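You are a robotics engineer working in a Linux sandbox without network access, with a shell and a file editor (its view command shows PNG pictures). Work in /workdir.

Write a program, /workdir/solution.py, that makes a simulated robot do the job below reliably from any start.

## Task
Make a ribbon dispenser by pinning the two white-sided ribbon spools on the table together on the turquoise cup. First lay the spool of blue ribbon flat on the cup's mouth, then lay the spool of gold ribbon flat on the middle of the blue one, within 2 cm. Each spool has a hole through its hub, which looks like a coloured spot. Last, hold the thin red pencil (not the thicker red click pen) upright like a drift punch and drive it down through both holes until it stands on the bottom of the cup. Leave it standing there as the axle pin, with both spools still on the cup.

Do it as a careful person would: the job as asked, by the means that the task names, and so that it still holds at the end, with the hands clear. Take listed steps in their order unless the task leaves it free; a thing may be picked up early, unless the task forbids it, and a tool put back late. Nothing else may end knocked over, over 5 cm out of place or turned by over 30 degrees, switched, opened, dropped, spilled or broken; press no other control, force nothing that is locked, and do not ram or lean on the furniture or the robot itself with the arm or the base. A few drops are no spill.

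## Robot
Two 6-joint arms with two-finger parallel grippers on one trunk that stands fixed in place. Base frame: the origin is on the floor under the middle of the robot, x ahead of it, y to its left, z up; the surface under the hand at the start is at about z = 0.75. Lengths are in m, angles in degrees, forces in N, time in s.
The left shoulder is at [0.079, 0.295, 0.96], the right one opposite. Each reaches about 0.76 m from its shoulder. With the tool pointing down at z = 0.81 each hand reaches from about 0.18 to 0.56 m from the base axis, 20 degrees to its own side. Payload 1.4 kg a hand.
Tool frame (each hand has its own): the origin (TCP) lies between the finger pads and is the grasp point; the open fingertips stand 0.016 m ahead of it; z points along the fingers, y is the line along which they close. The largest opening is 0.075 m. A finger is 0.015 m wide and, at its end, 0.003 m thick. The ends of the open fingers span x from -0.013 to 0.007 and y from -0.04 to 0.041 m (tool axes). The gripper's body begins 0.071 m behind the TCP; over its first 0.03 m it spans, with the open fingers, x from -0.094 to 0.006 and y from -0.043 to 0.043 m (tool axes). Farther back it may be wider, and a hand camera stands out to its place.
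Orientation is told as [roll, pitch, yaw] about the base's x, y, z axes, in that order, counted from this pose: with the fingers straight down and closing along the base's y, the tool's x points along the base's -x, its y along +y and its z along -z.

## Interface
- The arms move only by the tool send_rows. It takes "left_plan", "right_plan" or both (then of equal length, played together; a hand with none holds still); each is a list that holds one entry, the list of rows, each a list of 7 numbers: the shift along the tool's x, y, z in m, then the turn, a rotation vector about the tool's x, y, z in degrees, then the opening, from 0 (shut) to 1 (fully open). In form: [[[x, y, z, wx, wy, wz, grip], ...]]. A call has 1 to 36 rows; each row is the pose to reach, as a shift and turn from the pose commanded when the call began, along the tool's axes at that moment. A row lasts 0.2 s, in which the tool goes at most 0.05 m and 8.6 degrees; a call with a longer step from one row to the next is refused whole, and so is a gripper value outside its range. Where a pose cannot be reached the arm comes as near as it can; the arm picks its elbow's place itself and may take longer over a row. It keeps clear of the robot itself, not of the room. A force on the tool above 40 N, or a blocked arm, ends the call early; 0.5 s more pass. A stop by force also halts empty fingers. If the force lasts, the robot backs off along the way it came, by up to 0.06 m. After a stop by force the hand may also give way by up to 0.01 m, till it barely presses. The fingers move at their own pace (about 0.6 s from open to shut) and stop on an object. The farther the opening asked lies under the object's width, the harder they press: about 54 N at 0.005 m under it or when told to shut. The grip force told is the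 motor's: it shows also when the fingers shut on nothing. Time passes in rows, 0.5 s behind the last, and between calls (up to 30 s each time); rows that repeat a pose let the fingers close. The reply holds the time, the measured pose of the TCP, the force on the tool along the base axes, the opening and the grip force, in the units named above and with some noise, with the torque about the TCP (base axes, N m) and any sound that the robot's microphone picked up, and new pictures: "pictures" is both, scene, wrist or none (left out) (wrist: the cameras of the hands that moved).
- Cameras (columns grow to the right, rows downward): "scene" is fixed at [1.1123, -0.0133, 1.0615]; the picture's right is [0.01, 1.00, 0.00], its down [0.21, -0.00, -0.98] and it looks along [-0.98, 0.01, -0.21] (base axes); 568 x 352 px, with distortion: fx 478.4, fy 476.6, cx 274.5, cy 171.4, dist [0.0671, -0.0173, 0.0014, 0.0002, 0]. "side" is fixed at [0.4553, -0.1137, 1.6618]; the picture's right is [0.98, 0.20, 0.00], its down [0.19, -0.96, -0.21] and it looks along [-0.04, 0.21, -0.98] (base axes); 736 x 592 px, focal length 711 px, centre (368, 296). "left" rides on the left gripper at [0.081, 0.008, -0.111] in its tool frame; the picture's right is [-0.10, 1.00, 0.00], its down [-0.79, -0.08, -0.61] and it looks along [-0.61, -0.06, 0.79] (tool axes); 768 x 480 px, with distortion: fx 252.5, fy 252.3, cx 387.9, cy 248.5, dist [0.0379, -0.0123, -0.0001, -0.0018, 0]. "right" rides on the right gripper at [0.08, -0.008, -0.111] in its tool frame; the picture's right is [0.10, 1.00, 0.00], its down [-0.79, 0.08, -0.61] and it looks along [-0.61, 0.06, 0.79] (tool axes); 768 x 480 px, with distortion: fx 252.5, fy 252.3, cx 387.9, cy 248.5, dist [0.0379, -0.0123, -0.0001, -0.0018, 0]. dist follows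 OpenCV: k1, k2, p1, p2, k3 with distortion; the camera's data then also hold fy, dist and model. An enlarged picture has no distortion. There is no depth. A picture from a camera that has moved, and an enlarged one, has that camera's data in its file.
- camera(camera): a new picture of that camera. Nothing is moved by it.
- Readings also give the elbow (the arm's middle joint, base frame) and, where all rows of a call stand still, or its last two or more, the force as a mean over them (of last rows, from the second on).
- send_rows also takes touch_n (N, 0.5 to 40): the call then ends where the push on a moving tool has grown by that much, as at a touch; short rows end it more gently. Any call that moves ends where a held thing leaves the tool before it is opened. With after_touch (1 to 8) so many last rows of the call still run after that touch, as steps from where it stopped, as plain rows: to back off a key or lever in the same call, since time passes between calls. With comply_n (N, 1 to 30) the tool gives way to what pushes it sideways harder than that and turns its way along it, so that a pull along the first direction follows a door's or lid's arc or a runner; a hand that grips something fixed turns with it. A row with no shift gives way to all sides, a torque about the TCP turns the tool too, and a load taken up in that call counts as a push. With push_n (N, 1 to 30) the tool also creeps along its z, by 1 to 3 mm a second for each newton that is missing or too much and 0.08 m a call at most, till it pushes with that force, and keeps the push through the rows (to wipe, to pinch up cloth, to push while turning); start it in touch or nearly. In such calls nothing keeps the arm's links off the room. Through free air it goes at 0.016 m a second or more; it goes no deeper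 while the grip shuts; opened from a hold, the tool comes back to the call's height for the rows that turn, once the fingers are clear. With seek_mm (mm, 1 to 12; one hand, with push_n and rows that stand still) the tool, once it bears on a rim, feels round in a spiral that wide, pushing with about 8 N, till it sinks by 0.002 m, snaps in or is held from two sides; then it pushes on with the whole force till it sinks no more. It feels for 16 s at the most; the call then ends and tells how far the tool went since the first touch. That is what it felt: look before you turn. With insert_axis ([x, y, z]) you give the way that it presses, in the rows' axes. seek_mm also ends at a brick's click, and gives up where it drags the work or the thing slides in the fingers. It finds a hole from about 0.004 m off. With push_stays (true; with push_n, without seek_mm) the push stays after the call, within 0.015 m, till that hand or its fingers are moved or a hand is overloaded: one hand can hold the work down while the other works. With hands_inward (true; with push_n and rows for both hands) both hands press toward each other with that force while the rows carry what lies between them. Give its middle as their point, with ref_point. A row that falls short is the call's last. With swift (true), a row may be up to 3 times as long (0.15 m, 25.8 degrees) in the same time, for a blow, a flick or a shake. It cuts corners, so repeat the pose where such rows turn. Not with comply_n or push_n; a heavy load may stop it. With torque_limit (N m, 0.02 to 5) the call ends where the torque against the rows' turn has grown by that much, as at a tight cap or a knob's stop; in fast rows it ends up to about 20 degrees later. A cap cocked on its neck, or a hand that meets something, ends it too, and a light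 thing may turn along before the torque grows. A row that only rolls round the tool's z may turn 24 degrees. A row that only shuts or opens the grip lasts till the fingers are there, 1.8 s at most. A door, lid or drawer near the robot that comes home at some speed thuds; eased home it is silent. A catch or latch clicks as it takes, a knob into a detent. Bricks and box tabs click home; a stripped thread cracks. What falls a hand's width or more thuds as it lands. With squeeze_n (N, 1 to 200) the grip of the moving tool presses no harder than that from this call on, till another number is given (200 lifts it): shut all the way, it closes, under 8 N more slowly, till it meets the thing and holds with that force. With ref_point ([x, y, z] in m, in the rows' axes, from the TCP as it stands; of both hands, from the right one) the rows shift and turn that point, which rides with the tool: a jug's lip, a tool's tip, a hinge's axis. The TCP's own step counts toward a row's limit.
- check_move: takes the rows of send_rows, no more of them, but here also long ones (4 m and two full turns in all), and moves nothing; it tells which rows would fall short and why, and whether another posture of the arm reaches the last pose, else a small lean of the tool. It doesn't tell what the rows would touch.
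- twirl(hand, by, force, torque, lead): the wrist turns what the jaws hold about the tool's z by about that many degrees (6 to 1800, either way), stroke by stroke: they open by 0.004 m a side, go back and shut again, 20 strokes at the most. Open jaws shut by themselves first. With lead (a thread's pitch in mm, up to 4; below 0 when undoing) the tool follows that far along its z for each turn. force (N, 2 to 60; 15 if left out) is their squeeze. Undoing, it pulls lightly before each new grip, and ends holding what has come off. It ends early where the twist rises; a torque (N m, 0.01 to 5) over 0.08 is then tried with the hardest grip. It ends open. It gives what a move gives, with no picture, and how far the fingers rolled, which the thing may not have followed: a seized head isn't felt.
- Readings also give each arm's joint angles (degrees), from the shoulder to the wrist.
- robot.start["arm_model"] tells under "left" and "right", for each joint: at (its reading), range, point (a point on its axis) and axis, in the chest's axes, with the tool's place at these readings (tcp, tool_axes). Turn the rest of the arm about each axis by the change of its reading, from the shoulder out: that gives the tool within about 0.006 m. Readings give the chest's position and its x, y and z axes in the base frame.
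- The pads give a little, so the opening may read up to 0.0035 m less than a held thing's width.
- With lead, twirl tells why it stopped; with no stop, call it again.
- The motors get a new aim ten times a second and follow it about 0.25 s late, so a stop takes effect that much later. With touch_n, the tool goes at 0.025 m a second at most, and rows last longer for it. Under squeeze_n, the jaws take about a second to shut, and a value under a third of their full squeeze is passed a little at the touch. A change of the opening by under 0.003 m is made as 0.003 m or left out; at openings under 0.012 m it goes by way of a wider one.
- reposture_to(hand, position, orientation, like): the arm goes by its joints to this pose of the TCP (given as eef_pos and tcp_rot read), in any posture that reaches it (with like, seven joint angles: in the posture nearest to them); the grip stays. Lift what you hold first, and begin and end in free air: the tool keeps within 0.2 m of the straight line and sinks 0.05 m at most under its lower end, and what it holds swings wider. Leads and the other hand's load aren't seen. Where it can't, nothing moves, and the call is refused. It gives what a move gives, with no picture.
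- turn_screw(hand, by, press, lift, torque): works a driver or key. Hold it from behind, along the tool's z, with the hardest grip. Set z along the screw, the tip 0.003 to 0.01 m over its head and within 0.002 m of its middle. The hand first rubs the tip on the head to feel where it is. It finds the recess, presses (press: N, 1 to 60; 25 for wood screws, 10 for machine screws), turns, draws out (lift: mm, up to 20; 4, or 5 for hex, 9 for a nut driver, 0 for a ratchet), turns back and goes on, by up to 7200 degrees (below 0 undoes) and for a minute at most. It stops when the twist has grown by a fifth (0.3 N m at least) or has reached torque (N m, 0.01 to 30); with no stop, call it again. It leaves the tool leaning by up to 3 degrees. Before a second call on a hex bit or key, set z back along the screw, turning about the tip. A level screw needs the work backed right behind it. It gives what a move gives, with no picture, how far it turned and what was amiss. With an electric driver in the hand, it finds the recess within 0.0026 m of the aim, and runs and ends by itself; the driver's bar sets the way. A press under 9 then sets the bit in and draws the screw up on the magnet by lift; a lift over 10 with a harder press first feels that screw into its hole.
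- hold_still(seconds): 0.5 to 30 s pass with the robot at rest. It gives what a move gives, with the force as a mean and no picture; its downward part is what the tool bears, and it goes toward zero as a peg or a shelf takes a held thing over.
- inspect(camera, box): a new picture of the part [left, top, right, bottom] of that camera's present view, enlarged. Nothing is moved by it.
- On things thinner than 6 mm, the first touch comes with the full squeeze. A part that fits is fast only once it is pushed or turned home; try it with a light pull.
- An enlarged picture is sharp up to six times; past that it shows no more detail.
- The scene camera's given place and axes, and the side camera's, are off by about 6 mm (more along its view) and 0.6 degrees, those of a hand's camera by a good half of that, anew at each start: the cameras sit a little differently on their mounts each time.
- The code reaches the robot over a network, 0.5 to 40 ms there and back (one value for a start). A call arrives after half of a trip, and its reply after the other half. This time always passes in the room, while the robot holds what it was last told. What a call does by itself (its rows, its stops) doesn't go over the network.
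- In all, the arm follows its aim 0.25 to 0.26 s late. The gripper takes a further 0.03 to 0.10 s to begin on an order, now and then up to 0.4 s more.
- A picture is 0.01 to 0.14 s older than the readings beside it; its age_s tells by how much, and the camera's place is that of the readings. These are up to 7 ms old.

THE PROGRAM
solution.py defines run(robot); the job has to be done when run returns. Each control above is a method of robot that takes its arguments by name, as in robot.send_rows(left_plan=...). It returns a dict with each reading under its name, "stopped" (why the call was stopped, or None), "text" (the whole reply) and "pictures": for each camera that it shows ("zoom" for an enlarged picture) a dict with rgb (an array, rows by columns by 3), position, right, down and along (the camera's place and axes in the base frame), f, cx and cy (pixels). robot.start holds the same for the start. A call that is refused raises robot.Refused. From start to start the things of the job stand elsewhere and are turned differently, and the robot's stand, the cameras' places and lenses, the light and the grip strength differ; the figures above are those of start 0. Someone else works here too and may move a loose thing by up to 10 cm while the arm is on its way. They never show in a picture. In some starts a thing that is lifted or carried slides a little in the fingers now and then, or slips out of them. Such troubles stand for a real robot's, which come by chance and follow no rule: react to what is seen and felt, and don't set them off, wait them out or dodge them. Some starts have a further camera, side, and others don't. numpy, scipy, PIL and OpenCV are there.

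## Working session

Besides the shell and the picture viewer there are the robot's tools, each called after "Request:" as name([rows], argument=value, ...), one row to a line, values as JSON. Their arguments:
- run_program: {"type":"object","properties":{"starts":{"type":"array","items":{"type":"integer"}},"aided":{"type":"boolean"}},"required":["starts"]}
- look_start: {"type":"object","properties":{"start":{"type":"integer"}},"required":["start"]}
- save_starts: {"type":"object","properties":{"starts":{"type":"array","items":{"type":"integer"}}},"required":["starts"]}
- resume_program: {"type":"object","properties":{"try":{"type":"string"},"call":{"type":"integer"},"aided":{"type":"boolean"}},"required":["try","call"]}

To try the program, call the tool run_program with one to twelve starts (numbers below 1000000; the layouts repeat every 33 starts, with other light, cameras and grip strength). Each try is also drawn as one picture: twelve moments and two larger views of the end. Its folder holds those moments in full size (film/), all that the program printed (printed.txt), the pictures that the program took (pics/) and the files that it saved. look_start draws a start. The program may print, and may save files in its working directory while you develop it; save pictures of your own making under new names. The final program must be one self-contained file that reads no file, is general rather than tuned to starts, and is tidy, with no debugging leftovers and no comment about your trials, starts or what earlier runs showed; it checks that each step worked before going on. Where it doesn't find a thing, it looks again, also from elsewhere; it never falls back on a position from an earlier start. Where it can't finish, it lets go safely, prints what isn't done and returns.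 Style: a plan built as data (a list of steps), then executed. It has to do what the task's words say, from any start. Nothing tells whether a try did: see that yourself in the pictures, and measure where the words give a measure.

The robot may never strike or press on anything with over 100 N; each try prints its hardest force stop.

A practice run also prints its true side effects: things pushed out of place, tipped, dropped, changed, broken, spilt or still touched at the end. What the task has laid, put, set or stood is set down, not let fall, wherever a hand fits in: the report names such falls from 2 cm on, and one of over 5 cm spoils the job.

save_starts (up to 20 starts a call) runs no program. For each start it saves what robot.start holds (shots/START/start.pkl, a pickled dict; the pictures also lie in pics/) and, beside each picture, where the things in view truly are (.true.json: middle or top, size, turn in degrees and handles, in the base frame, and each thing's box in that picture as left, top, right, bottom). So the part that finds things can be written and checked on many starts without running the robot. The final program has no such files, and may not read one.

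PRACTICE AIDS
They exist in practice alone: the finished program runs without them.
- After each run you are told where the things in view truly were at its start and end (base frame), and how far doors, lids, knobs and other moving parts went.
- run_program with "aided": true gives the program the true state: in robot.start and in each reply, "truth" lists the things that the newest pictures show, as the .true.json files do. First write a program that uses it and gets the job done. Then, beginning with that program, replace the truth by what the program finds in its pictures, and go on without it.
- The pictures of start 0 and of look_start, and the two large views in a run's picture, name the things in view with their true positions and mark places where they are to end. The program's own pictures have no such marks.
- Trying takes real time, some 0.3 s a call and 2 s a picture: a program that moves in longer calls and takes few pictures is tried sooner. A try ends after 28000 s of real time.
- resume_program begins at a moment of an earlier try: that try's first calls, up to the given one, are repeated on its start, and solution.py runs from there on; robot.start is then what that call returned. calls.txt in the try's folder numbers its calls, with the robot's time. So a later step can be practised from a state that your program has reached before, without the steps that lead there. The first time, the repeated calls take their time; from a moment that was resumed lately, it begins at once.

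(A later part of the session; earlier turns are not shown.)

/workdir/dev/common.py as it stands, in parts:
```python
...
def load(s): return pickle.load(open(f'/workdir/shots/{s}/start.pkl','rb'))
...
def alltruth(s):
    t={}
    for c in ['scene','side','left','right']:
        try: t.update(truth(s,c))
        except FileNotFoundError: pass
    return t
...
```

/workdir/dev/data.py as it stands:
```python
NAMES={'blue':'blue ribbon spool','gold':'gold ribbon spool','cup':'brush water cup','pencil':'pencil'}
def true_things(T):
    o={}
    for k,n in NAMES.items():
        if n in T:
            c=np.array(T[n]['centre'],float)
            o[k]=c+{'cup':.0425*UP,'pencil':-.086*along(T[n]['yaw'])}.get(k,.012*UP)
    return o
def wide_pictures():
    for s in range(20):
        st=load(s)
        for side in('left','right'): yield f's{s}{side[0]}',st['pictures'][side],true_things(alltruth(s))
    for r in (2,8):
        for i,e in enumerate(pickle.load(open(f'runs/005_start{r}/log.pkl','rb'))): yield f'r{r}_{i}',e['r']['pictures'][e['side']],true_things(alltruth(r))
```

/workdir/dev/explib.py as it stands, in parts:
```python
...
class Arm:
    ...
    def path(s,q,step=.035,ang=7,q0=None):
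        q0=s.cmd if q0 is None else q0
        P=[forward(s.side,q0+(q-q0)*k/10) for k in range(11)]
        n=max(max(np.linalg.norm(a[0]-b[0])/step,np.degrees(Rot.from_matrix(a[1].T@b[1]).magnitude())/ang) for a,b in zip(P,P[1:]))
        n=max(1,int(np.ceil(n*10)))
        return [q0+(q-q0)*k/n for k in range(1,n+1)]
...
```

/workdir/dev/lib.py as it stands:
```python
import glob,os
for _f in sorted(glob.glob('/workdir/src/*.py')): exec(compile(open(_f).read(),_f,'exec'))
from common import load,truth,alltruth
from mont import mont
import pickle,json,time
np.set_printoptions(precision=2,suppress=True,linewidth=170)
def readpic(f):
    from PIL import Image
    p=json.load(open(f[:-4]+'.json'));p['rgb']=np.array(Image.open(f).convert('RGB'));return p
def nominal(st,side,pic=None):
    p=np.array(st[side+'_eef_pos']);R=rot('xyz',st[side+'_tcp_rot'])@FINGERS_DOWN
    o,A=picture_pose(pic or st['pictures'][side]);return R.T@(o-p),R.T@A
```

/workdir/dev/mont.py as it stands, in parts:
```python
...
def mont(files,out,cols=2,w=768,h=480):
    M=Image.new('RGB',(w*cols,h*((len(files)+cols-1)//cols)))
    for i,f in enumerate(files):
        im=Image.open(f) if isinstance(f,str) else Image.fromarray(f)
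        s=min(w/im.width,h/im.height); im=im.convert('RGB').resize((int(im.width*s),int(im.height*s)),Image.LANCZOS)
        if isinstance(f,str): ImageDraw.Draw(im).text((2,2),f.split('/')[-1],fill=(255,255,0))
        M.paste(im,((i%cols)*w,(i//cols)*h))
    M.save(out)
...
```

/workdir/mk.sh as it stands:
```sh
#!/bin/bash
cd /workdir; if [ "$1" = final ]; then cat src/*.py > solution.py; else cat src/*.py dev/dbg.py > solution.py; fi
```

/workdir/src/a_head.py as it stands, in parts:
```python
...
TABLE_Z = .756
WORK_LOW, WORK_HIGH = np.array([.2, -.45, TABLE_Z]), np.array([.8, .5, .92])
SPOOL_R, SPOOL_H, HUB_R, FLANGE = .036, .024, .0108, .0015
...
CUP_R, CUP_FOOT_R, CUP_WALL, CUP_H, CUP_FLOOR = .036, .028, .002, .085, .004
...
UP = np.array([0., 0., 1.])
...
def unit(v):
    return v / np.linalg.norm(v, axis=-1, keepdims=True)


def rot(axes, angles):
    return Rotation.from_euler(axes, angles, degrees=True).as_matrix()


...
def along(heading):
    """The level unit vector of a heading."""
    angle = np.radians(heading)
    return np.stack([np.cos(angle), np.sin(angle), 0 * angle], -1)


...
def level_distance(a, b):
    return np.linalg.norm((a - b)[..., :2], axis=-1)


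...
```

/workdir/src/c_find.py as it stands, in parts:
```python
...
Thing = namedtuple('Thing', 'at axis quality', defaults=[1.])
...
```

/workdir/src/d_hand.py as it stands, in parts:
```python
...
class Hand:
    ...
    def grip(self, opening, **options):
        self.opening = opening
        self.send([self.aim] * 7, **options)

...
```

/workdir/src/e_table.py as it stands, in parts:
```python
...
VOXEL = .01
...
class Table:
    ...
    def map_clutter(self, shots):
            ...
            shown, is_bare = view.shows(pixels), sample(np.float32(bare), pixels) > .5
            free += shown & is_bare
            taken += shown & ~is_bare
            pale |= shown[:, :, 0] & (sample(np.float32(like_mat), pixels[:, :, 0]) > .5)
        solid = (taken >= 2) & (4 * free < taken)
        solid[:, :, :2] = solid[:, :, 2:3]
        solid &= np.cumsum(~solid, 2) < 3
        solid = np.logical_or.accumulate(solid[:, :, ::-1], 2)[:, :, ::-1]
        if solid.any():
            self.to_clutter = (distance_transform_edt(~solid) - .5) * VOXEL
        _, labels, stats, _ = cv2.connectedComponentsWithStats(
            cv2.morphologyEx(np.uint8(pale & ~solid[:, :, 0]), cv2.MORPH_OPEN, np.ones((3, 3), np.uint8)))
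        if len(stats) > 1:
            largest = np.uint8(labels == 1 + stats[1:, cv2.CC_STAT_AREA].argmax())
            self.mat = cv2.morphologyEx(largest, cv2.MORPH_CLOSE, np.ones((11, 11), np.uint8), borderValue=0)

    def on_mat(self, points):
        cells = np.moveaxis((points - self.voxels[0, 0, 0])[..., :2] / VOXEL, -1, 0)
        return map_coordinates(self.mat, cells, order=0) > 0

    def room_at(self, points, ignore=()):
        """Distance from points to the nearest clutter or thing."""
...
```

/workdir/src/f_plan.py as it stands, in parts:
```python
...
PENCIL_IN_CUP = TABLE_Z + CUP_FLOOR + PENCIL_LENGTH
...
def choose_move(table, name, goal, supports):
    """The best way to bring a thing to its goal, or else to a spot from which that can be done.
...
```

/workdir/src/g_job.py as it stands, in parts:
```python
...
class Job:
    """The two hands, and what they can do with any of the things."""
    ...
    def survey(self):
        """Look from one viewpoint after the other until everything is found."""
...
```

```bash
cd /workdir; python - <<'E'
import re
s=open('src/a_head.py').read()
s=s.replace('''    return Rotation.from_euler(axes, angles, degrees=True).as_matrix()
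''','''    matrices = Rotation.from_euler(axes, np.reshape(angles, (-1, len(axes))), degrees=True).as_matrix()
    return matrices.reshape(np.shape(angles)[:-1] + (3, 3))
''')
open('src/a_head.py','w').write(s)
E
cat runs/010_start0/trace.txt; cat runs/010_start0/printed.txt | head -40; cat dev/common.py dev/mont.py; ls runs/010_start0/pics; python - <<'E'
import sys; sys.path.insert(0,'/workdir/dev')
from common import *
for k,v in alltruth(0).items(): print(k,v)
E
```

```text
   2.5   travel left [ 330.  360. 1020.] err [-0.7  1.6 -0.3]
   5.1   travel right [ 360. -270. 1020.] err [-1.6 -0.2  0.3]
   5.1 look right {'blue': [424, 179, 778], 'cup': [493, 19, 840], 'pencil': [504, -39, 760]} unsure {'gold'} off [ 0.  -0.3 -0.3  0.5 -0.9  0.2] mq 0.91
   8.7   travel right [ 420.  -50. 1020.] err [0.2 0.7 0.6]
   8.7 look right {'blue': [418, 177, 782], 'cup': [491, 22, 842], 'pencil': [503, -38, 760], 'gold': [561, 148, 778]} unsure  off [ 0.  -0.1 -0.3  0.4 -0.8  0.9] mq 0.91
  11.6   travel right [ 500. -170. 1020.] err [-1.6 -2.  -2.8]
  11.6 look right {'blue': [418, 177, 781], 'cup': [490, 21, 841], 'pencil': [503, -38, 760], 'gold': [561, 152, 775]} unsure  off [ 0.  -0.1 -0.3  0.4 -0.9  1. ] mq 0.91
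  15.3   travel right [ 330. -360. 1020.] err [ 0.4 -0.4  0.5]
  17.7   travel left [ 360.  270. 1020.] err [-0.  -0.9 -0.6]
  17.7 look left {'blue': [419, 177, 781], 'cup': [493, 18, 840], 'pencil': [503, -43, 760], 'gold': [564, 141, 776]} unsure  off [ 0.2 -0.3 -0.3  0.4  0.3  1.7] mq 0.75
  20.9   travel left [ 420.   50. 1020.] err [ 1.7 -1.4  1.2]
  20.9 look left {'blue': [419, 177, 781], 'cup': [492, 20, 843], 'pencil': [506, -43, 760], 'gold': [561, 144, 778]} unsure  off [ 0.2 -0.3 -0.4  0.7  0.2  1.8] mq 0.75
  23.9   travel left [ 500.  170. 1020.] err [ 0.2  0.  -2.3]
  23.9 look left {'blue': [419, 177, 781], 'cup': [490, 22, 843], 'pencil': [506, -43, 760], 'gold': [558, 145, 779]} unsure  off [ 0.1 -0.2 -0.5  1.1  0.5  2.3] mq 0.79
  23.9 choose_move raised ValueError('Expected `angles` to be at most 2-dimensional with width equal to number of axes specified, got (6, 7, 2) for shape')
Traceback (most recent call last):
  File "solution.py", line 1477, in run
    step.action(job, step.thing, step.support)
    ~~~~~~~~~~~^^^^^^^^^^^^^^^^^^^^^^^^^^^^^^^
  File "solution.py", line 1275, in lay_spool
    move = job.fetch(name, things[support].at + SPOOL_H * UP, ('cup', support))
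  File "solution.py", line 1230, in fetch
    move = choose_move(self.table, name, goal, supports)
  File "solution.py", line 1500, in g
    try: r=f(*a,**k)
           ~^^^^^^^^
  File "solution.py", line 943, in choose_move
    puts = {} if goal is None else options(table, grips, goal, DIRECTIONS, supports, is_pencil)
                                   ~~~~~~~^^^^^^^^^^^^^^^^^^^^^^^^^^^^^^^^^^^^^^^^^^^^^^^^^^^^^
  File "solution.py", line 902, in options
    scores = rate(table, hand, grip, at, directions, ignore, upright)
  File "solution.py", line 889, in rate
    clear = table.clearance(hand, q[:, reachable], PENCIL_OPENING if is_pencil else FULL_OPENING,
            ~~~~~~~~~~~~~~~^^^^^^^^^^^^^^^^^^^^^^^^^^^^^^^^^^^^^^^^^^^^^^^^^^^^^^^^^^^^^^^^^^^^^^
  File "solution.py", line 818, in clearance
    centres, radii, low = hand.balls(q, opening, load)
                          ~~~~~~~~~~^^^^^^^^^^^^^^^^^^
  File "solution.py", line 573, in balls
    elbow, pitch, wrist, axes = arm_joints(self.side, q + self.offset)
                                ~~~~~~~~~~^^^^^^^^^^^^^^^^^^^^^^^^^^^^
  File "solution.py", line 74, in arm_joints
    at_elbow = ARM_BASE[side] + SHOULDER_OUT * along(heading) + link(shoulder, [0, 0, UPPER_ARM])
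                                                                ~~~~^^^^^^^^^^^^^^^^^^^^^^^^^^^^^
  File "solution.py", line 72, in link
    return turned(rot('ZY', np.stack([heading, angle], -1)), v)
                  ~~~^^^^^^^^^^^^^^^^^^^^^^^^^^^^^^^^^^^^^^
  File "solution.py", line 40, in rot
    return Rotation.from_euler(axes, angles, degrees=True).as_matrix()
           ~~~~~~~~~~~~~~~~~~~^^^^^^^^^^^^^^^^^^^^^^^^^^^^
import json,pickle,numpy as np,cv2
from scipy.spatial.transform import Rotation as Rot
def load(s): return pickle.load(open(f'/workdir/shots/{s}/start.pkl','rb'))
def truth(s,c): return {x['name']:x for x in json.load(open(f'/workdir/shots/{s}/pics/000_{c}.true.json'))['things']}
def alltruth(s):
    t={}
    for c in ['scene','side','left','right']:
        try: t.update(truth(s,c))
        except FileNotFoundError: pass
    return t
def KD(p):
    K=np.array([[p['f'],0,p['cx']],[0,p.get('fy',p['f']),p['cy']],[0,0,1.]]); return K,np.array(p.get('dist',[0,0,0,0,0]),float)
def proj(p,X,R=None,c=None):
    K,D=KD(p)
    if R is None: R=np.array([p['right'],p['down'],p['along']]); c=np.array(p['position'])
    Y=(np.atleast_2d(X)-c)@R.T
    return cv2.projectPoints(Y,np.zeros(3),np.zeros(3),K,D)[0][:,0]
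import sys
from PIL import Image,ImageDraw
def mont(files,out,cols=2,w=768,h=480):
    M=Image.new('RGB',(w*cols,h*((len(files)+cols-1)//cols)))
    for i,f in enumerate(files):
        im=Image.open(f) if isinstance(f,str) else Image.fromarray(f)
        s=min(w/im.width,h/im.height); im=im.convert('RGB').resize((int(im.width*s),int(im.height*s)),Image.LANCZOS)
        if isinstance(f,str): ImageDraw.Draw(im).text((2,2),f.split('/')[-1],fill=(255,255,0))
        M.paste(im,((i%cols)*w,(i//cols)*h))
    M.save(out)
if __name__=='__main__':
    c,w,h=map(int,sys.argv[1].split(','))
    mont(sys.argv[2:],'/workdir/view/a.png',c,w,h)
000_left.json
000_left.png
000_right.json
000_right.png
000_scene.json
000_scene.png
000_side.json
000_side.png
004_right.json
004_right.png
006_right.json
006_right.png
009_right.json
009_right.png
013_left.json
013_left.png
015_left.json
015_left.png
018_left.json
018_left.png
blue ribbon spool {'name': 'blue ribbon spool', 'centre': [0.416, 0.178, 0.768], 'size': [0.072, 0.072, 0.024], 'yaw': 170.0, 'tilt': 0, 'foot_top_z': [0.756, 0.78], 'box': [534, 201, 599, 253]}
brush water cup {'name': 'brush water cup', 'centre': [0.488, 0.023, 0.799], 'size': [0.072, 0.07, 0.085], 'yaw': -161.0, 'tilt': 0, 'foot_top_z': [0.756, 0.841], 'box': [427, 237, 450, 308]}
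gold ribbon spool {'name': 'gold ribbon spool', 'centre': [0.555, 0.146, 0.768], 'size': [0.072, 0.072, 0.024], 'yaw': 3.0, 'tilt': 0, 'foot_top_z': [0.756, 0.78], 'box': [504, 271, 528, 293]}
pencil {'name': 'pencil', 'centre': [0.501, -0.12, 0.76], 'size': [0.172, 0.008, 0.008], 'yaw': -90.0, 'tilt': 9, 'foot_top_z': [0.755, 0.764], 'box': [324, 245, 408, 257]}
water cup {'name': 'water cup', 'top': [0.488, 0.023, 0.76], 'size': [0.038, 0.038], 'yaw': -161.0}
purple tasselled tag {'name': 'purple tasselled tag', 'centre': [0.46, 0.305, 0.832], 'size': [0.047, 0.044, 0.124], 'yaw': -90.0, 'tilt': 1, 'foot_top_z': [0.769, 0.895], 'box': [674, 291, 717, 347]}
teal album cover {'name': 'teal album cover', 'centre': [0.429, 0.342, 0.818], 'handles': [[0.388, 0.336, 0.856]], 'moves': 'turns', 'axis': [0.0, 0.0, -1.0], 'pivot': [0.514, 0.337, 0.816], 'now': -0.0, 'shut_open': [0.0, 150.0], 'box': [667, 221, 775, 328]}
winter mini album {'name': 'winter mini album', 'centre': [0.466, 0.333, 0.821], 'size': [0.071, 0.158, 0.13], 'yaw': -90.0, 'tilt': 0, 'foot_top_z': [0.756, 0.886], 'box': [604, 221, 737, 346]}
pocket album page {'name': 'pocket album page', 'centre': [0.461, 0.3, 0.807], 'handles': [[0.429, 0.265, 0.826]], 'moves': 'turns', 'axis': [0.0, 0.0, 1.0], 'pivot': [0.514, 0.337, 0.816], 'now': 0.0, 'shut_open': [0.0, 120.0], 'box': [611, 237, 685, 331]}
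lilac vellum scrap {'name': 'lilac vellum scrap', 'centre': [0.386, 0.293, 0.756], 'corners': [[0.405, 0.267, 0.756], [0.393, 0.307, 0.756], [0.365, 0.313, 0.756], [0.405, 0.267, 0.756]], 'top_z': 0.756, 'own_corners': [[0.365, 0.313, 0.756], [0.379, 0.284, 0.756], [0.405, 0.267, 0.756], [0.393, 0.307, 0.756]], 'lies_open': 1.0, 'box': [623, 202, 676, 224]}
pale blue album page {'name': 'pale blue album page', 'centre': [0.494, 0.297, 0.813], 'handles': [[0.474, 0.255, 0.826]], 'moves': 'turns', 'axis': [0.0, 0.0, 1.0], 'pivot': [0.514, 0.337, 0.816], 'now': 0.0, 'shut_open': [0.0, 120.0], 'box': [586, 259, 680, 338]}
blue album back cover {'name': 'blue album back cover', 'centre': [0.507, 0.268, 0.814], 'handles': [[0.493, 0.219, 0.826]], 'moves': 'turns', 'axis': [0.0, 0.0, 1.0], 'pivot': [0.514, 0.337, 0.816], 'now': 0.0, 'shut_open': [0.0, 120.0], 'box': [559, 265, 662, 348]}
thick yarn strands {'name': 'thick yarn strands', 'centre': [0.51, 0.345, 0.848], 'moves': 'turns', 'axis': [0.0, 0.0, 1.0], 'pivot': [0.514, 0.337, 0.816], 'now': -0.0, 'shut_open': [0.0, 170.0], 'box': [655, 310, 692, 340]}
silver yarn wrap {'name': 'silver yarn wrap', 'centre': [0.529, 0.339, 0.86], 'moves': 'turns', 'axis': [0.0, 0.0, 1.0], 'pivot': [0.514, 0.337, 0.816], 'now': 0.0, 'shut_open': [0.0, 170.0], 'box': [654, 327, 678, 348]}
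round album tag {'name': 'round album tag', 'centre': [0.456, 0.379, 0.802], 'handles': [[0.466, 0.356, 0.862]], 'moves': 'turns', 'axis': [0.0, 0.0, -1.0], 'pivot': [0.514, 0.337, 0.816], 'now': 0.0, 'shut_open': [0.0, 150.0]}
long yarn tassel {'name': 'long yarn tassel', 'centre': [0.531, 0.333, 0.83], 'moves': 'turns', 'axis': [0.0, 0.0, -1.0], 'pivot': [0.514, 0.337, 0.816], 'now': -0.0, 'shut_open': [0.0, 190.0], 'box': [626, 303, 659, 336]}
```

```bash
cd /workdir; cat > dev/sv.py <<'E'
import sys; sys.path.insert(0,'/workdir/dev')
exec(open('/workdir/dev/lib.py').read())
def show_survey(d):
    S=pickle.load(open(d+'/survey.pkl','rb'))
    h=(S['clutter']<0).sum(2); m=S['mat']
    im=np.zeros(m.shape+(3,),np.uint8)+60; im[m>0]=(200,200,200)
    im[h>0]=np.stack([np.clip(100+h*8,0,255),np.clip(h*12-60,0,255),0*h],-1)[h>0]
    K=8; im=cv2.resize(im,None,fx=K,fy=K,interpolation=cv2.INTER_NEAREST)
    P=lambda p:(int(((p[1]-WORK_LOW[1])/.01+.5)*K),int(((p[0]-WORK_LOW[0])/.01+.5)*K))
    for k,(at,ax,q) in S['things'].items():
        if k=='pencil': cv2.line(im,P(at),P(at+.172*ax),(255,0,0),3)
        else: cv2.circle(im,P(at),int(3.6*K),{'blue':(0,0,255),'gold':(200,170,0),'cup':(0,200,200)}[k],2)
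    for i in range(0,h.shape[0],3):
        for j in range(0,h.shape[1],3):
            if h[i:i+3,j:j+3].max()>0: cv2.putText(im,str(h[i:i+3,j:j+3].max()),(j*K+2,i*K+16),0,.35,(255,255,255),1)
    return S,im
if __name__=='__main__':
    S,im=show_survey(sys.argv[1])
    mont([s[1] for s in S['shots']]+[im,sys.argv[1]+'/pics/000_scene.png'],'/workdir/view/a.png',3,640,400)
E
python dev/sv.py runs/010_start0
```

```text
(no output)
```

View /workdir/view/a.png

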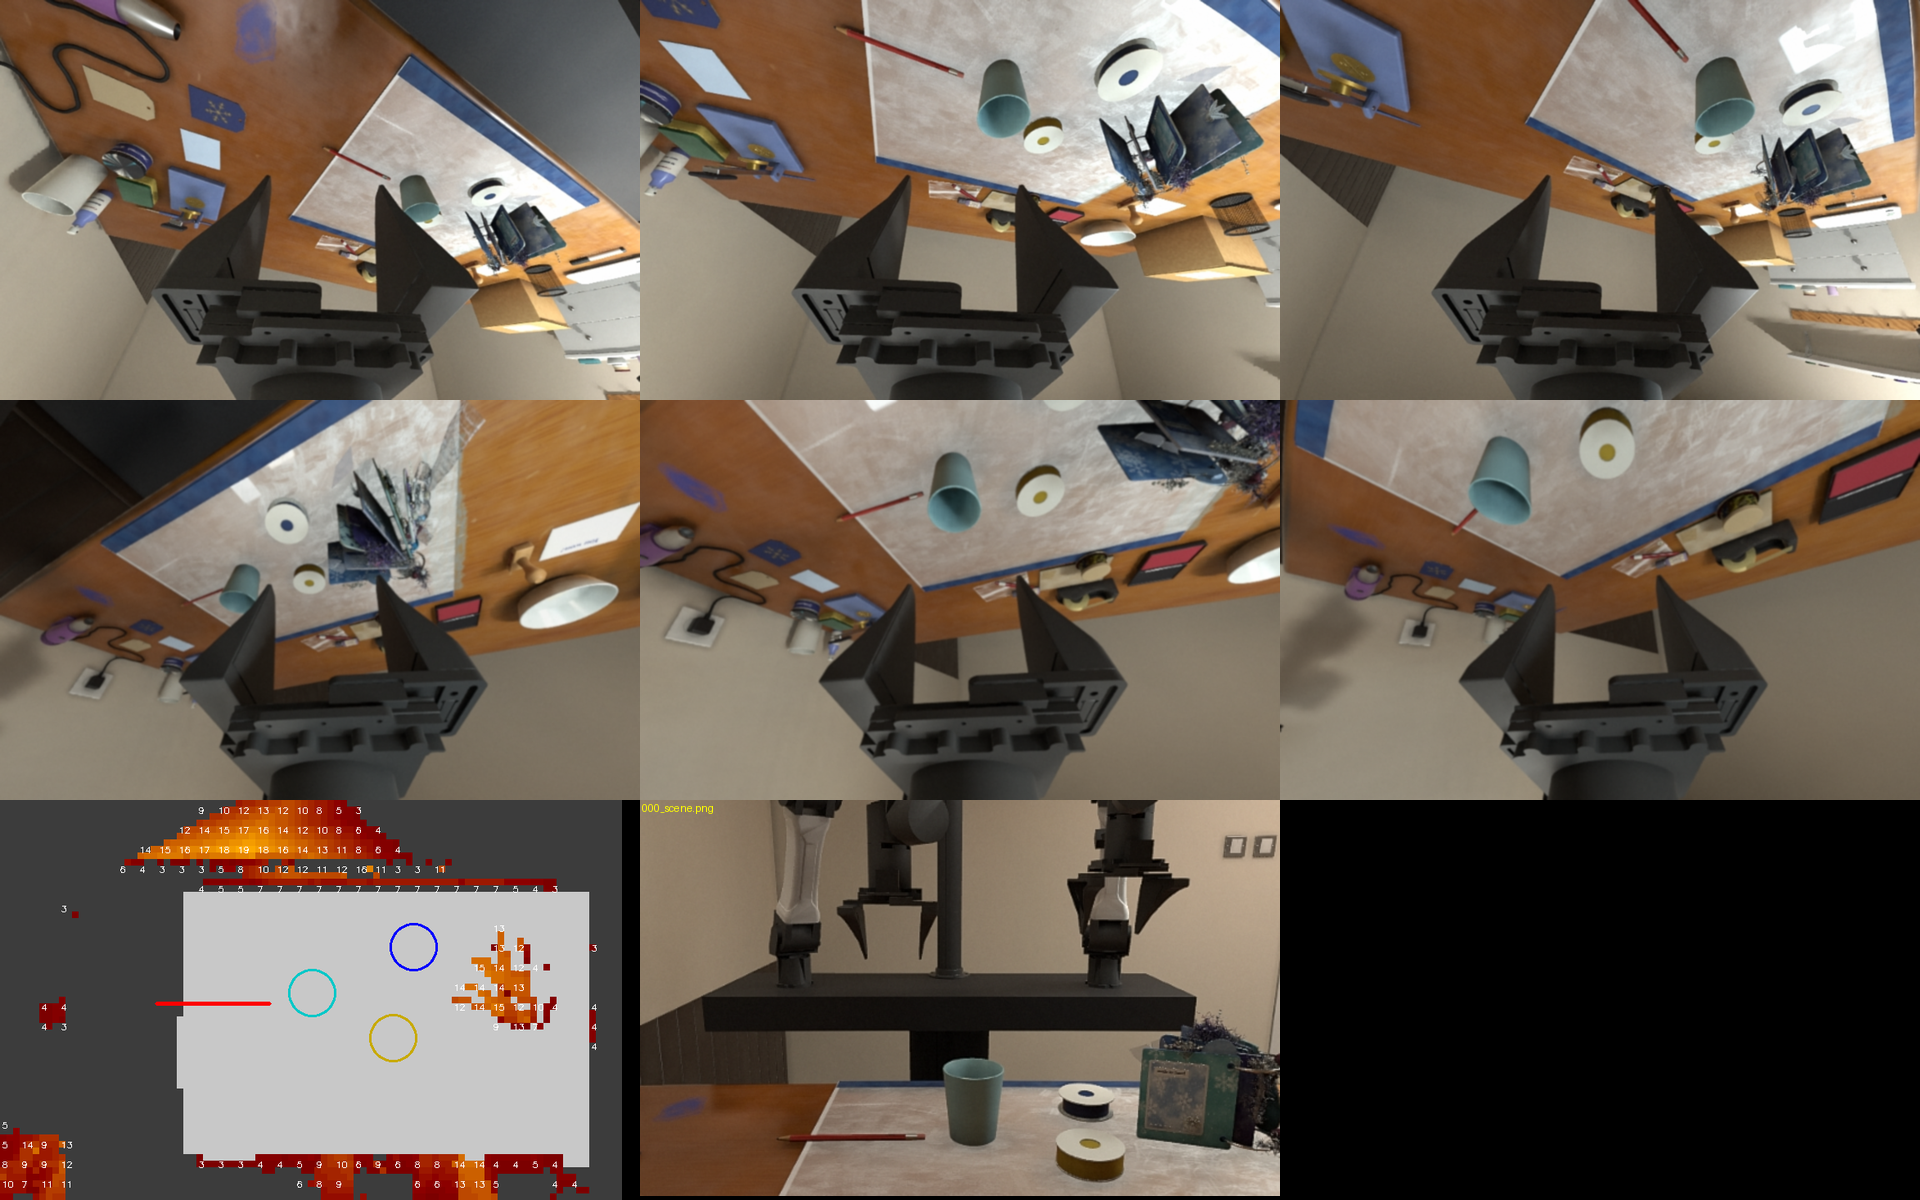

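```bash
cd /workdir; python - <<'E'
s=open('src/e_table.py').read()
old=s[s.index("        if solid.any():\n"):s.index("    def on_mat")]
new='''        _, labels, stats, _ = cv2.connectedComponentsWithStats(
            cv2.morphologyEx(np.uint8(pale & ~solid[:, :, 0]), cv2.MORPH_OPEN, np.ones((3, 3), np.uint8)))
        if len(stats) > 1:
            largest = np.uint8(labels == 1 + stats[1:, cv2.CC_STAT_AREA].argmax())
            self.mat = cv2.morphologyEx(largest, cv2.MORPH_CLOSE, np.ones((11, 11), np.uint8), borderValue=0)
        before_the_table = self.mat.any(1).argmax() + 2
        solid[:before_the_table] = False
        if solid.any():
            self.to_clutter = (distance_transform_edt(~solid) - .5) * VOXEL

'''
s=s.replace(old,new)
open('src/e_table.py','w').write(s)
E
cat > dev/t9.py <<'E'
# offline planner test on the saved layouts with true things and a crude album
import sys; sys.path.insert(0,'/workdir/dev')
exec(open('/workdir/dev/lib.py').read())
from data import true_things,NAMES
class R: pass
def world(s):
    r=R(); r.start=load(s); job=Job(r); T=alltruth(s); t=job.table
    for k,n in NAMES.items():
        if n not in T: return None
        c=np.array(T[n]['centre'],float)
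        job.things[k]=Thing(c-.086*along(T[n]['yaw']),along(T[n]['yaw'])) if k=='pencil' else Thing(np.r_[c[:2],TABLE_Z+(CUP_H if k=='cup' else SPOOL_H)],UP)
    solid=np.zeros(t.voxels.shape[:3],bool); V=t.voxels
    for n,v in T.items():
        if 'pivot' in v and 'album' in n:
            p=np.array(v['pivot']);d=unit((np.array(v['centre'])-p)*[1,1,0])
            run=np.clip((V-p)@d,0,.15); solid|=(level_distance(V,p+run[...,None]*d)<.012)&(V[...,2]<.89)
    t.to_clutter=(distance_transform_edt(~solid)-.5)*VOXEL if solid.any() else t.to_clutter
    t.mat=np.uint8((V[:,:,0,0]>.31)&(V[:,:,0,0]<.66)&(V[:,:,0,1]>-.17)&(V[:,:,0,1]<.38))
    return job
if __name__=='__main__':
  for s in map(int,sys.argv[1:]):
    job=world(s)
    if not job: print(s,'incomplete');continue
    th=job.things; print(s,{k:(v.at[:2]*1e3).round().astype(int).tolist() for k,v in th.items()})
    for name,sup in (('blue','cup'),('gold','blue'),('pencil','gold')):
        for it in range(4):
            t0=time.time()
            goal=np.r_[th[sup].at[:2],PENCIL_IN_CUP] if name=='pencil' else th[sup].at+SPOOL_H*UP
            try: m=choose_move(job.table,name,goal,() if name=='pencil' else ('cup',sup))
            except Setback as e: print('   ',e); th[name]=Thing(goal,UP); break
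            print('   ',name,'%.2f'%m.score,m.hand.side,'lean',m.grip.lean,'turn',m.grip.turn,'take %.0f'%m.take_direction,'spot',None if m.spot is None else m.spot[:2],'put',m.put_direction,'%.1fs'%(time.time()-t0))
            if m.spot is None: th[name]=Thing(goal,UP);break
            th[name]=Thing(m.spot,-along(m.put_direction) if name=='pencil' else UP)
E
time python dev/t9.py $(seq 0 19)
```

```text
0 {'blue': [416, 178], 'gold': [555, 146], 'cup': [488, 23], 'pencil': [501, -34]}
    blue 1.25 right lean 44 turn 0 take 60 spot None put 40.0 0.1s
    no hand has room to move the gold
    pencil 1.12 right lean 15 turn 0 take 90 spot [ 0.38 -0.  ] put 90.0 0.8s
    pencil 1.50 right lean 0 turn 0 take 90 spot None put 80.0 0.0s
1 {'blue': [317, 105], 'gold': [558, 143], 'cup': [520, -40], 'pencil': [451, -34]}
    blue 1.84 right lean 32 turn 0 take 40 spot None put 30.0 0.1s
    gold 1.76 left lean 32 turn 0 take 40 spot None put -40.0 0.1s
    pencil 1.06 right lean 30 turn 0 take 90 spot [ 0.41 -0.  ] put 90.0 0.8s
    pencil 1.41 right lean 0 turn 0 take 90 spot None put 70.0 0.0s
2 {'blue': [354, 16], 'gold': [543, 125], 'cup': [450, 0], 'pencil': [451, -34]}
    blue 1.84 right lean 32 turn 0 take 10 spot None put 40.0 0.2s
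    gold 1.21 left lean 32 turn 0 take 20 spot None put -40.0 0.1s
    pencil 1.03 right lean 15 turn 0 take 90 spot [ 0.32 -0.  ] put 90.0 0.7s
    pencil 1.41 right lean -8 turn 0 take 90 spot None put 70.0 0.0s
3 {'blue': [411, 61], 'gold': [655, -27], 'cup': [450, -50], 'pencil': [451, -84]}
    blue 1.37 right lean 44 turn 0 take 10 spot None put 60.0 0.2s
    gold 1.47 right lean 44 turn 0 take 40 spot None put 10.0 0.1s
    pencil 1.02 right lean 15 turn 0 take 90 spot [ 0.32 -0.  ] put 90.0 0.7s
    pencil 1.41 right lean -8 turn 0 take 90 spot None put 0.0 0.0s
4 {'blue': [395, 171], 'gold': [610, 128], 'cup': [467, 28], 'pencil': [501, -34]}
    blue 1.53 right lean 44 turn 0 take 50 spot None put 40.0 0.1s
    gold 1.15 left lean 26 turn 0 take 0 spot None put -30.0 0.1s
    pencil 1.01 right lean 15 turn 0 take 90 spot [ 0.32 -0.  ] put 90.0 0.8s
    pencil 1.42 right lean -8 turn 0 take 90 spot None put 70.0 0.0s
5 {'blue': [430, 151], 'gold': [566, 31], 'cup': [450, 0], 'pencil': [451, -34]}
    blue 0.36 right lean 50 turn 0 take 50 spot None put 10.0 1.4s
    gold 1.41 left lean 44 turn 0 take -80 spot None put -30.0 0.1s
    pencil 1.03 right lean 15 turn 0 take 90 spot [ 0.32 -0.  ] put 90.0 0.7s
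    pencil 1.41 right lean -8 turn 0 take 90 spot None put 70.0 0.0s
6 {'blue': [345, 90], 'gold': [554, 124], 'cup': [413, -54], 'pencil': [501, -34]}
    blue 1.85 right lean 32 turn 0 take 40 spot None put 30.0 0.2s
    gold 0.55 right lean 44 turn 0 take 70 spot None put 60.0 1.3s
    pencil 0.90 right lean 30 turn 0 take 90 spot [0.47 0.06] put 0.0 0.6s
    pencil 1.38 left lean 0 turn 0 take 0 spot None put 0.0 0.0s
7 {'blue': [381, 24], 'gold': [591, 118], 'cup': [479, -22], 'pencil': [501, -84]}
    blue 1.84 right lean 32 turn 0 take 10 spot None put 30.0 0.2s
    no hand has room to move the gold
    pencil 1.00 right lean 15 turn 0 take 90 spot [ 0.32 -0.  ] put 90.0 0.7s
    pencil 1.42 right lean -8 turn 0 take 90 spot None put 0.0 0.0s
8 {'blue': [369, 59], 'gold': [607, 28], 'cup': [415, -38], 'pencil': [501, -34]}
    blue 1.84 left lean 32 turn 0 take -70 spot None put -40.0 0.2s
    gold 1.74 left lean 32 turn 0 take -30 spot None put -40.0 0.1s
    pencil 0.88 right lean 15 turn 0 take 90 spot [0.5  0.09] put 10.0 0.7s
    pencil 1.34 left lean 0 turn 0 take 10 spot None put -90.0 0.0s
9 {'blue': [381, 140], 'gold': [569, 192], 'cup': [402, 38], 'pencil': [501, 16]}
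    blue 1.83 left lean 32 turn 0 take -60 spot None put -40.0 0.2s
    gold 0.55 left lean 38 turn 0 take 60 spot None put -30.0 1.5s
    pencil 0.93 left lean 30 turn 180 take 90 spot [ 0.32 -0.03] put 130.0 0.4s
    pencil 1.41 right lean -8 turn 0 take 130 spot None put 10.0 0.0s
10 {'blue': [340, 94], 'gold': [577, 164], 'cup': [537, 7], 'pencil': [451, 16]}
    blue 1.83 left lean 32 turn 0 take 20 spot None put -30.0 0.1s
    gold 1.82 left lean 32 turn 0 take 0 spot None put -30.0 0.1s
    pencil 1.15 right lean 15 turn 0 take 90 spot [ 0.41 -0.  ] put 90.0 0.8s
    pencil 1.52 right lean 0 turn 0 take 90 spot None put -10.0 0.0s
11 {'blue': [430, 32], 'gold': [660, 17], 'cup': [630, -110], 'pencil': [551, -84]}
    blue 1.69 right lean 38 turn 0 take 70 spot None put 20.0 0.1s
    gold 0.97 left lean 44 turn 0 take -20 spot [0.59 0.03] put 0.0 1.2s
    gold 1.67 right lean 38 turn 0 take 30 spot None put 20.0 0.1s
    pencil -0.34 right lean 45 turn 0 take 90 spot [ 0.47 -0.  ] put 80.0 0.6s
    pencil 1.17 right lean 0 turn 0 take 80 spot None put 60.0 0.0s
12 {'blue': [421, 168], 'gold': [589, 161], 'cup': [560, -28], 'pencil': [451, 16]}
    blue 1.74 right lean 32 turn 0 take 80 spot None put 30.0 0.1s
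    gold 1.68 left lean 38 turn 0 take 0 spot None put -30.0 0.1s
    pencil 1.19 right lean 0 turn 0 take 90 spot None put 70.0 0.0s
13 {'blue': [467, 118], 'gold': [616, 103], 'cup': [585, -99], 'pencil': [501, -34]}
    blue 1.81 right lean 32 turn 0 take 80 spot None put 20.0 0.1s
    gold 1.44 left lean 32 turn 0 take -10 spot [0.53 0.06] put -30.0 1.4s
    gold 1.82 right lean 32 turn 0 take 40 spot None put 20.0 0.1s
    pencil 0.56 right lean 45 turn 0 take 90 spot [ 0.47 -0.  ] put 80.0 0.6s
    pencil 1.17 right lean 0 turn 0 take 80 spot None put -20.0 0.0s
14 {'blue': [397, 153], 'gold': [620, 175], 'cup': [550, 0], 'pencil': [551, -34]}
    blue 1.82 right lean 32 turn 0 take 50 spot None put 30.0 0.1s
    no hand has room to move the gold
    pencil 0.61 right lean 30 turn 0 take 90 spot [ 0.44 -0.  ] put 90.0 0.6s
    pencil 1.36 right lean 0 turn 0 take 90 spot None put -10.0 0.0s
15 {'blue': [452, 149], 'gold': [625, 26], 'cup': [500, 0], 'pencil': [501, -34]}
    blue 0.97 right lean 44 turn 0 take 60 spot None put 30.0 1.4s
    gold 0.44 left lean 50 turn 0 take -70 spot None put -50.0 1.2s
    pencil 1.13 right lean 15 turn 0 take 90 spot [ 0.38 -0.  ] put 90.0 0.6s
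    pencil 1.51 right lean 0 turn 0 take 90 spot None put -10.0 0.0s
16 {'blue': [479, 100], 'gold': [604, 47], 'cup': [509, -21], 'pencil': [451, -34]}
    blue 1.83 left lean 32 turn 0 take 0 spot None put -40.0 0.2s
    gold 1.55 left lean 44 turn 0 take -70 spot None put -40.0 0.1s
    pencil 1.15 right lean 15 turn 0 take 90 spot [0.41 0.06] put 60.0 1.3s
    pencil 1.56 left lean 0 turn 0 take 60 spot None put -80.0 0.1s
17 {'blue': [370, 110], 'gold': [545, 161], 'cup': [450, 0], 'pencil': [451, -34]}
    blue 1.84 right lean 32 turn 0 take 50 spot None put 40.0 0.2s
    gold 0.82 left lean 32 turn 0 take -90 spot None put -40.0 1.9s
    pencil 1.03 right lean 15 turn 0 take 90 spot [ 0.32 -0.  ] put 90.0 0.8s
    pencil 1.41 right lean -8 turn 0 take 90 spot None put 70.0 0.0s
18 {'blue': [407, 90], 'gold': [609, 112], 'cup': [461, -41], 'pencil': [551, -34]}
    blue 1.84 right lean 32 turn 0 take 40 spot None put 30.0 0.1s
    gold 1.19 left lean 32 turn 0 take 20 spot None put -40.0 0.1s
    pencil 0.56 right lean 30 turn 0 take 90 spot [ 0.35 -0.  ] put 90.0 0.7s
    pencil 1.35 right lean -8 turn 0 take 90 spot None put 0.0 0.0s
19 {'blue': [505, 47], 'gold': [649, 122], 'cup': [565, -78], 'pencil': [501, -84]}
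    blue 1.83 right lean 32 turn 0 take 40 spot None put 20.0 0.1s
    gold 1.54 left lean 44 turn 0 take -10 spot None put -40.0 0.1s
    pencil 0.90 right lean 15 turn 0 take 90 spot [ 0.44 -0.  ] put 90.0 0.8s
    pencil 1.35 right lean 0 turn 0 take 90 spot None put -20.0 0.0s
real	0m37.023s
user	0m36.580s
sys	0m0.674s
```

```bash
cd /workdir; ./mk.sh
```

```text
(no output)
```

Request:
run_program(starts=[1])

```text
start 1: the program crashed; ended at 123 s after 77 calls; force stops 0; side effects: none; picture: runs/011_start1/film.png
truly, at the start (base frame, m): blue ribbon spool middle [0.317, 0.105, 0.768], turned 75.0 degrees; brush water cup middle [0.52, -0.04, 0.799], turned -58.0 degrees; gold ribbon spool middle [0.558, 0.143, 0.768], turned 7.0 degrees; pencil middle [0.451, -0.12, 0.76], turned -90.0 degrees; water cup top [0.52, -0.04, 0.76], turned -58.0 degrees; purple tasselled tag middle [0.41, 0.305, 0.832], turned -90.0 degrees; pocket album page middle [0.411, 0.3, 0.807], turned to 0.0 degrees (shut 0.0, open 120.0); blue album back cover middle [0.457, 0.268, 0.814], turned to 0.0 degrees (shut 0.0, open 120.0); winter mini album middle [0.416, 0.333, 0.821], turned -90.0 degrees; pale blue album page middle [0.444, 0.297, 0.813], turned to 0.0 degrees (shut 0.0, open 120.0); lilac vellum scrap middle [0.336, 0.293, 0.756], its own corners [[0.315, 0.313, 0.756], [0.329, 0.284, 0.756], [0.355, 0.267, 0.756], [0.344, 0.307, 0.756]], 100% lying open; teal album cover middle [0.38, 0.342, 0.818], turned to -0.0 degrees (shut 0.0, open 150.0); thick yarn strands middle [0.461, 0.345, 0.848], turned to -0.0 degrees (shut 0.0, open 170.0); silver yarn wrap middle [0.48, 0.339, 0.86], turned to 0.0 degrees (shut 0.0, open 170.0);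 long yarn tassel middle [0.481, 0.333, 0.83], turned to -0.0 degrees (shut 0.0, open 190.0); upper yarn knot middle [0.49, 0.356, 0.86], turned to 0.0 degrees (shut 0.0, open 190.0)
truly, at the end (base frame, m): blue ribbon spool middle [0.518, -0.041, 0.853], turned 23.0 degrees; brush water cup middle [0.52, -0.04, 0.799], turned -58.0 degrees; gold ribbon spool middle [0.516, -0.04, 0.877], turned -13.0 degrees; pencil middle [0.451, -0.12, 0.76], turned -90.0 degrees; water cup top [0.52, -0.04, 0.76], turned -58.0 degrees; teal album cover middle [0.38, 0.342, 0.818], turned to -0.0 degrees (shut 0.0, open 150.0); thick yarn strands middle [0.461, 0.345, 0.848], turned to -0.0 degrees (shut 0.0, open 170.0); silver yarn wrap middle [0.48, 0.339, 0.86], turned to 0.0 degrees (shut 0.0, open 170.0); purple tasselled tag middle [0.41, 0.305, 0.832], turned -90.0 degrees; winter mini album middle [0.416, 0.333, 0.821], turned -90.0 degrees; upper yarn knot middle [0.49, 0.356, 0.86], turned to 0.0 degrees (shut 0.0, open 190.0); round album tag middle [0.406, 0.379, 0.802], turned to 0.0 degrees (shut 0.0, open 150.0); pocket album page middle [0.411, 0.3, 0.807], turned to 0.0 degrees (shut 0.0, open 120.0); long yarn tassel middle [0.481, 0.333, 0.83], turned to -0.0 degrees (shut 0.0, open 190.0); pale blue album page middle [0.444, 0.297, 0.813], turned to 0.0 degrees (shut 0.0, open 120.0); sheer ribbon end middle [0.509, 0.366, 0.835], its own corners [[0.508, 0.364, 0.856], [0.52, 0.371, 0.818], [0.509, 0.367, 0.815], [0.498, 0.362, 0.852]], 20% lying open
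truly, parts that move: pocket album page turns from 0 (shut) to 120 (open) degrees: 0 at the start, 0 to 0 on the way, 0 at the end; blue album back cover turns from 0 (shut) to 120 (open) degrees: 0 at the start, 0 to 0 on the way, 0 at the end; pale blue album page turns from 0 (shut) to 120 (open) degrees: 0 at the start, 0 to 0 on the way, 0 at the end; teal album cover turns from 0 (shut) to 150 (open) degrees: -0 at the start, -0 to -0 on the way, -0 at the end; thick yarn strands turns from 0 (shut) to 170 (open) degrees: -0 at the start, -0 to -0 on the way, -0 at the end; silver yarn wrap turns from 0 (shut) to 170 (open) degrees: 0 at the start, 0 to 0 on the way, 0 at the end; long yarn tassel turns from 0 (shut) to 190 (open) degrees: -0 at the start, -0 to -0 on the way, -0 at the end; upper yarn knot turns from 0 (shut) to 190 (open) degrees: 0 at the start, 0 to 0 on the way, 0 at the end
Traceback (most recent call last):
  File "solution.py", line 1480, in run
    step.action(job, step.thing, step.support)
    ~~~~~~~~~~~^^^^^^^^^^^^^^^^^^^^^^^^^^^^^^^
  File "solution.py", line 1390, in drive_pencil
    move = job.fetch(name, np.r_[things[support].at[:2], PENCIL_IN_CUP])
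  File "solution.py", line 1234, in fetch
    self.take(move)
    ~~~~~~~~~^^^^^^
  File "solution.py", line 1157, in take
    (self.take_pencil if move.grip.name == 'pencil' else self.take_spool)(move)
    ~~~~~~~~~~~~~~~~~~~~~~~~~~~~~~~~~~~~~~~~~~~~~~~~~~~~~~~~~~~~~~~~~~~~~^^^^^^
  File "solution.py", line 1205, in take_pencil
    hand.touch_down(*pose(0, 0))
    ~~~~~~~~~~~~~~~^^^^^^^^^^^^^
  File "solution.py", line 643, in touch_down
    self.settle(position + .005 * UP, axes, .0015)
    ~~~~~~~~~~~^^^^^^^^^^^^^^^^^^^^^^^^^^^^^^^^^^^
  File "solution.py", line 1507, in g
    after(r,*a,**k);return r
    ~~~~~^^^^^^^^^^
TypeError: <lambda>() takes 4 positional arguments but 5 were given
```

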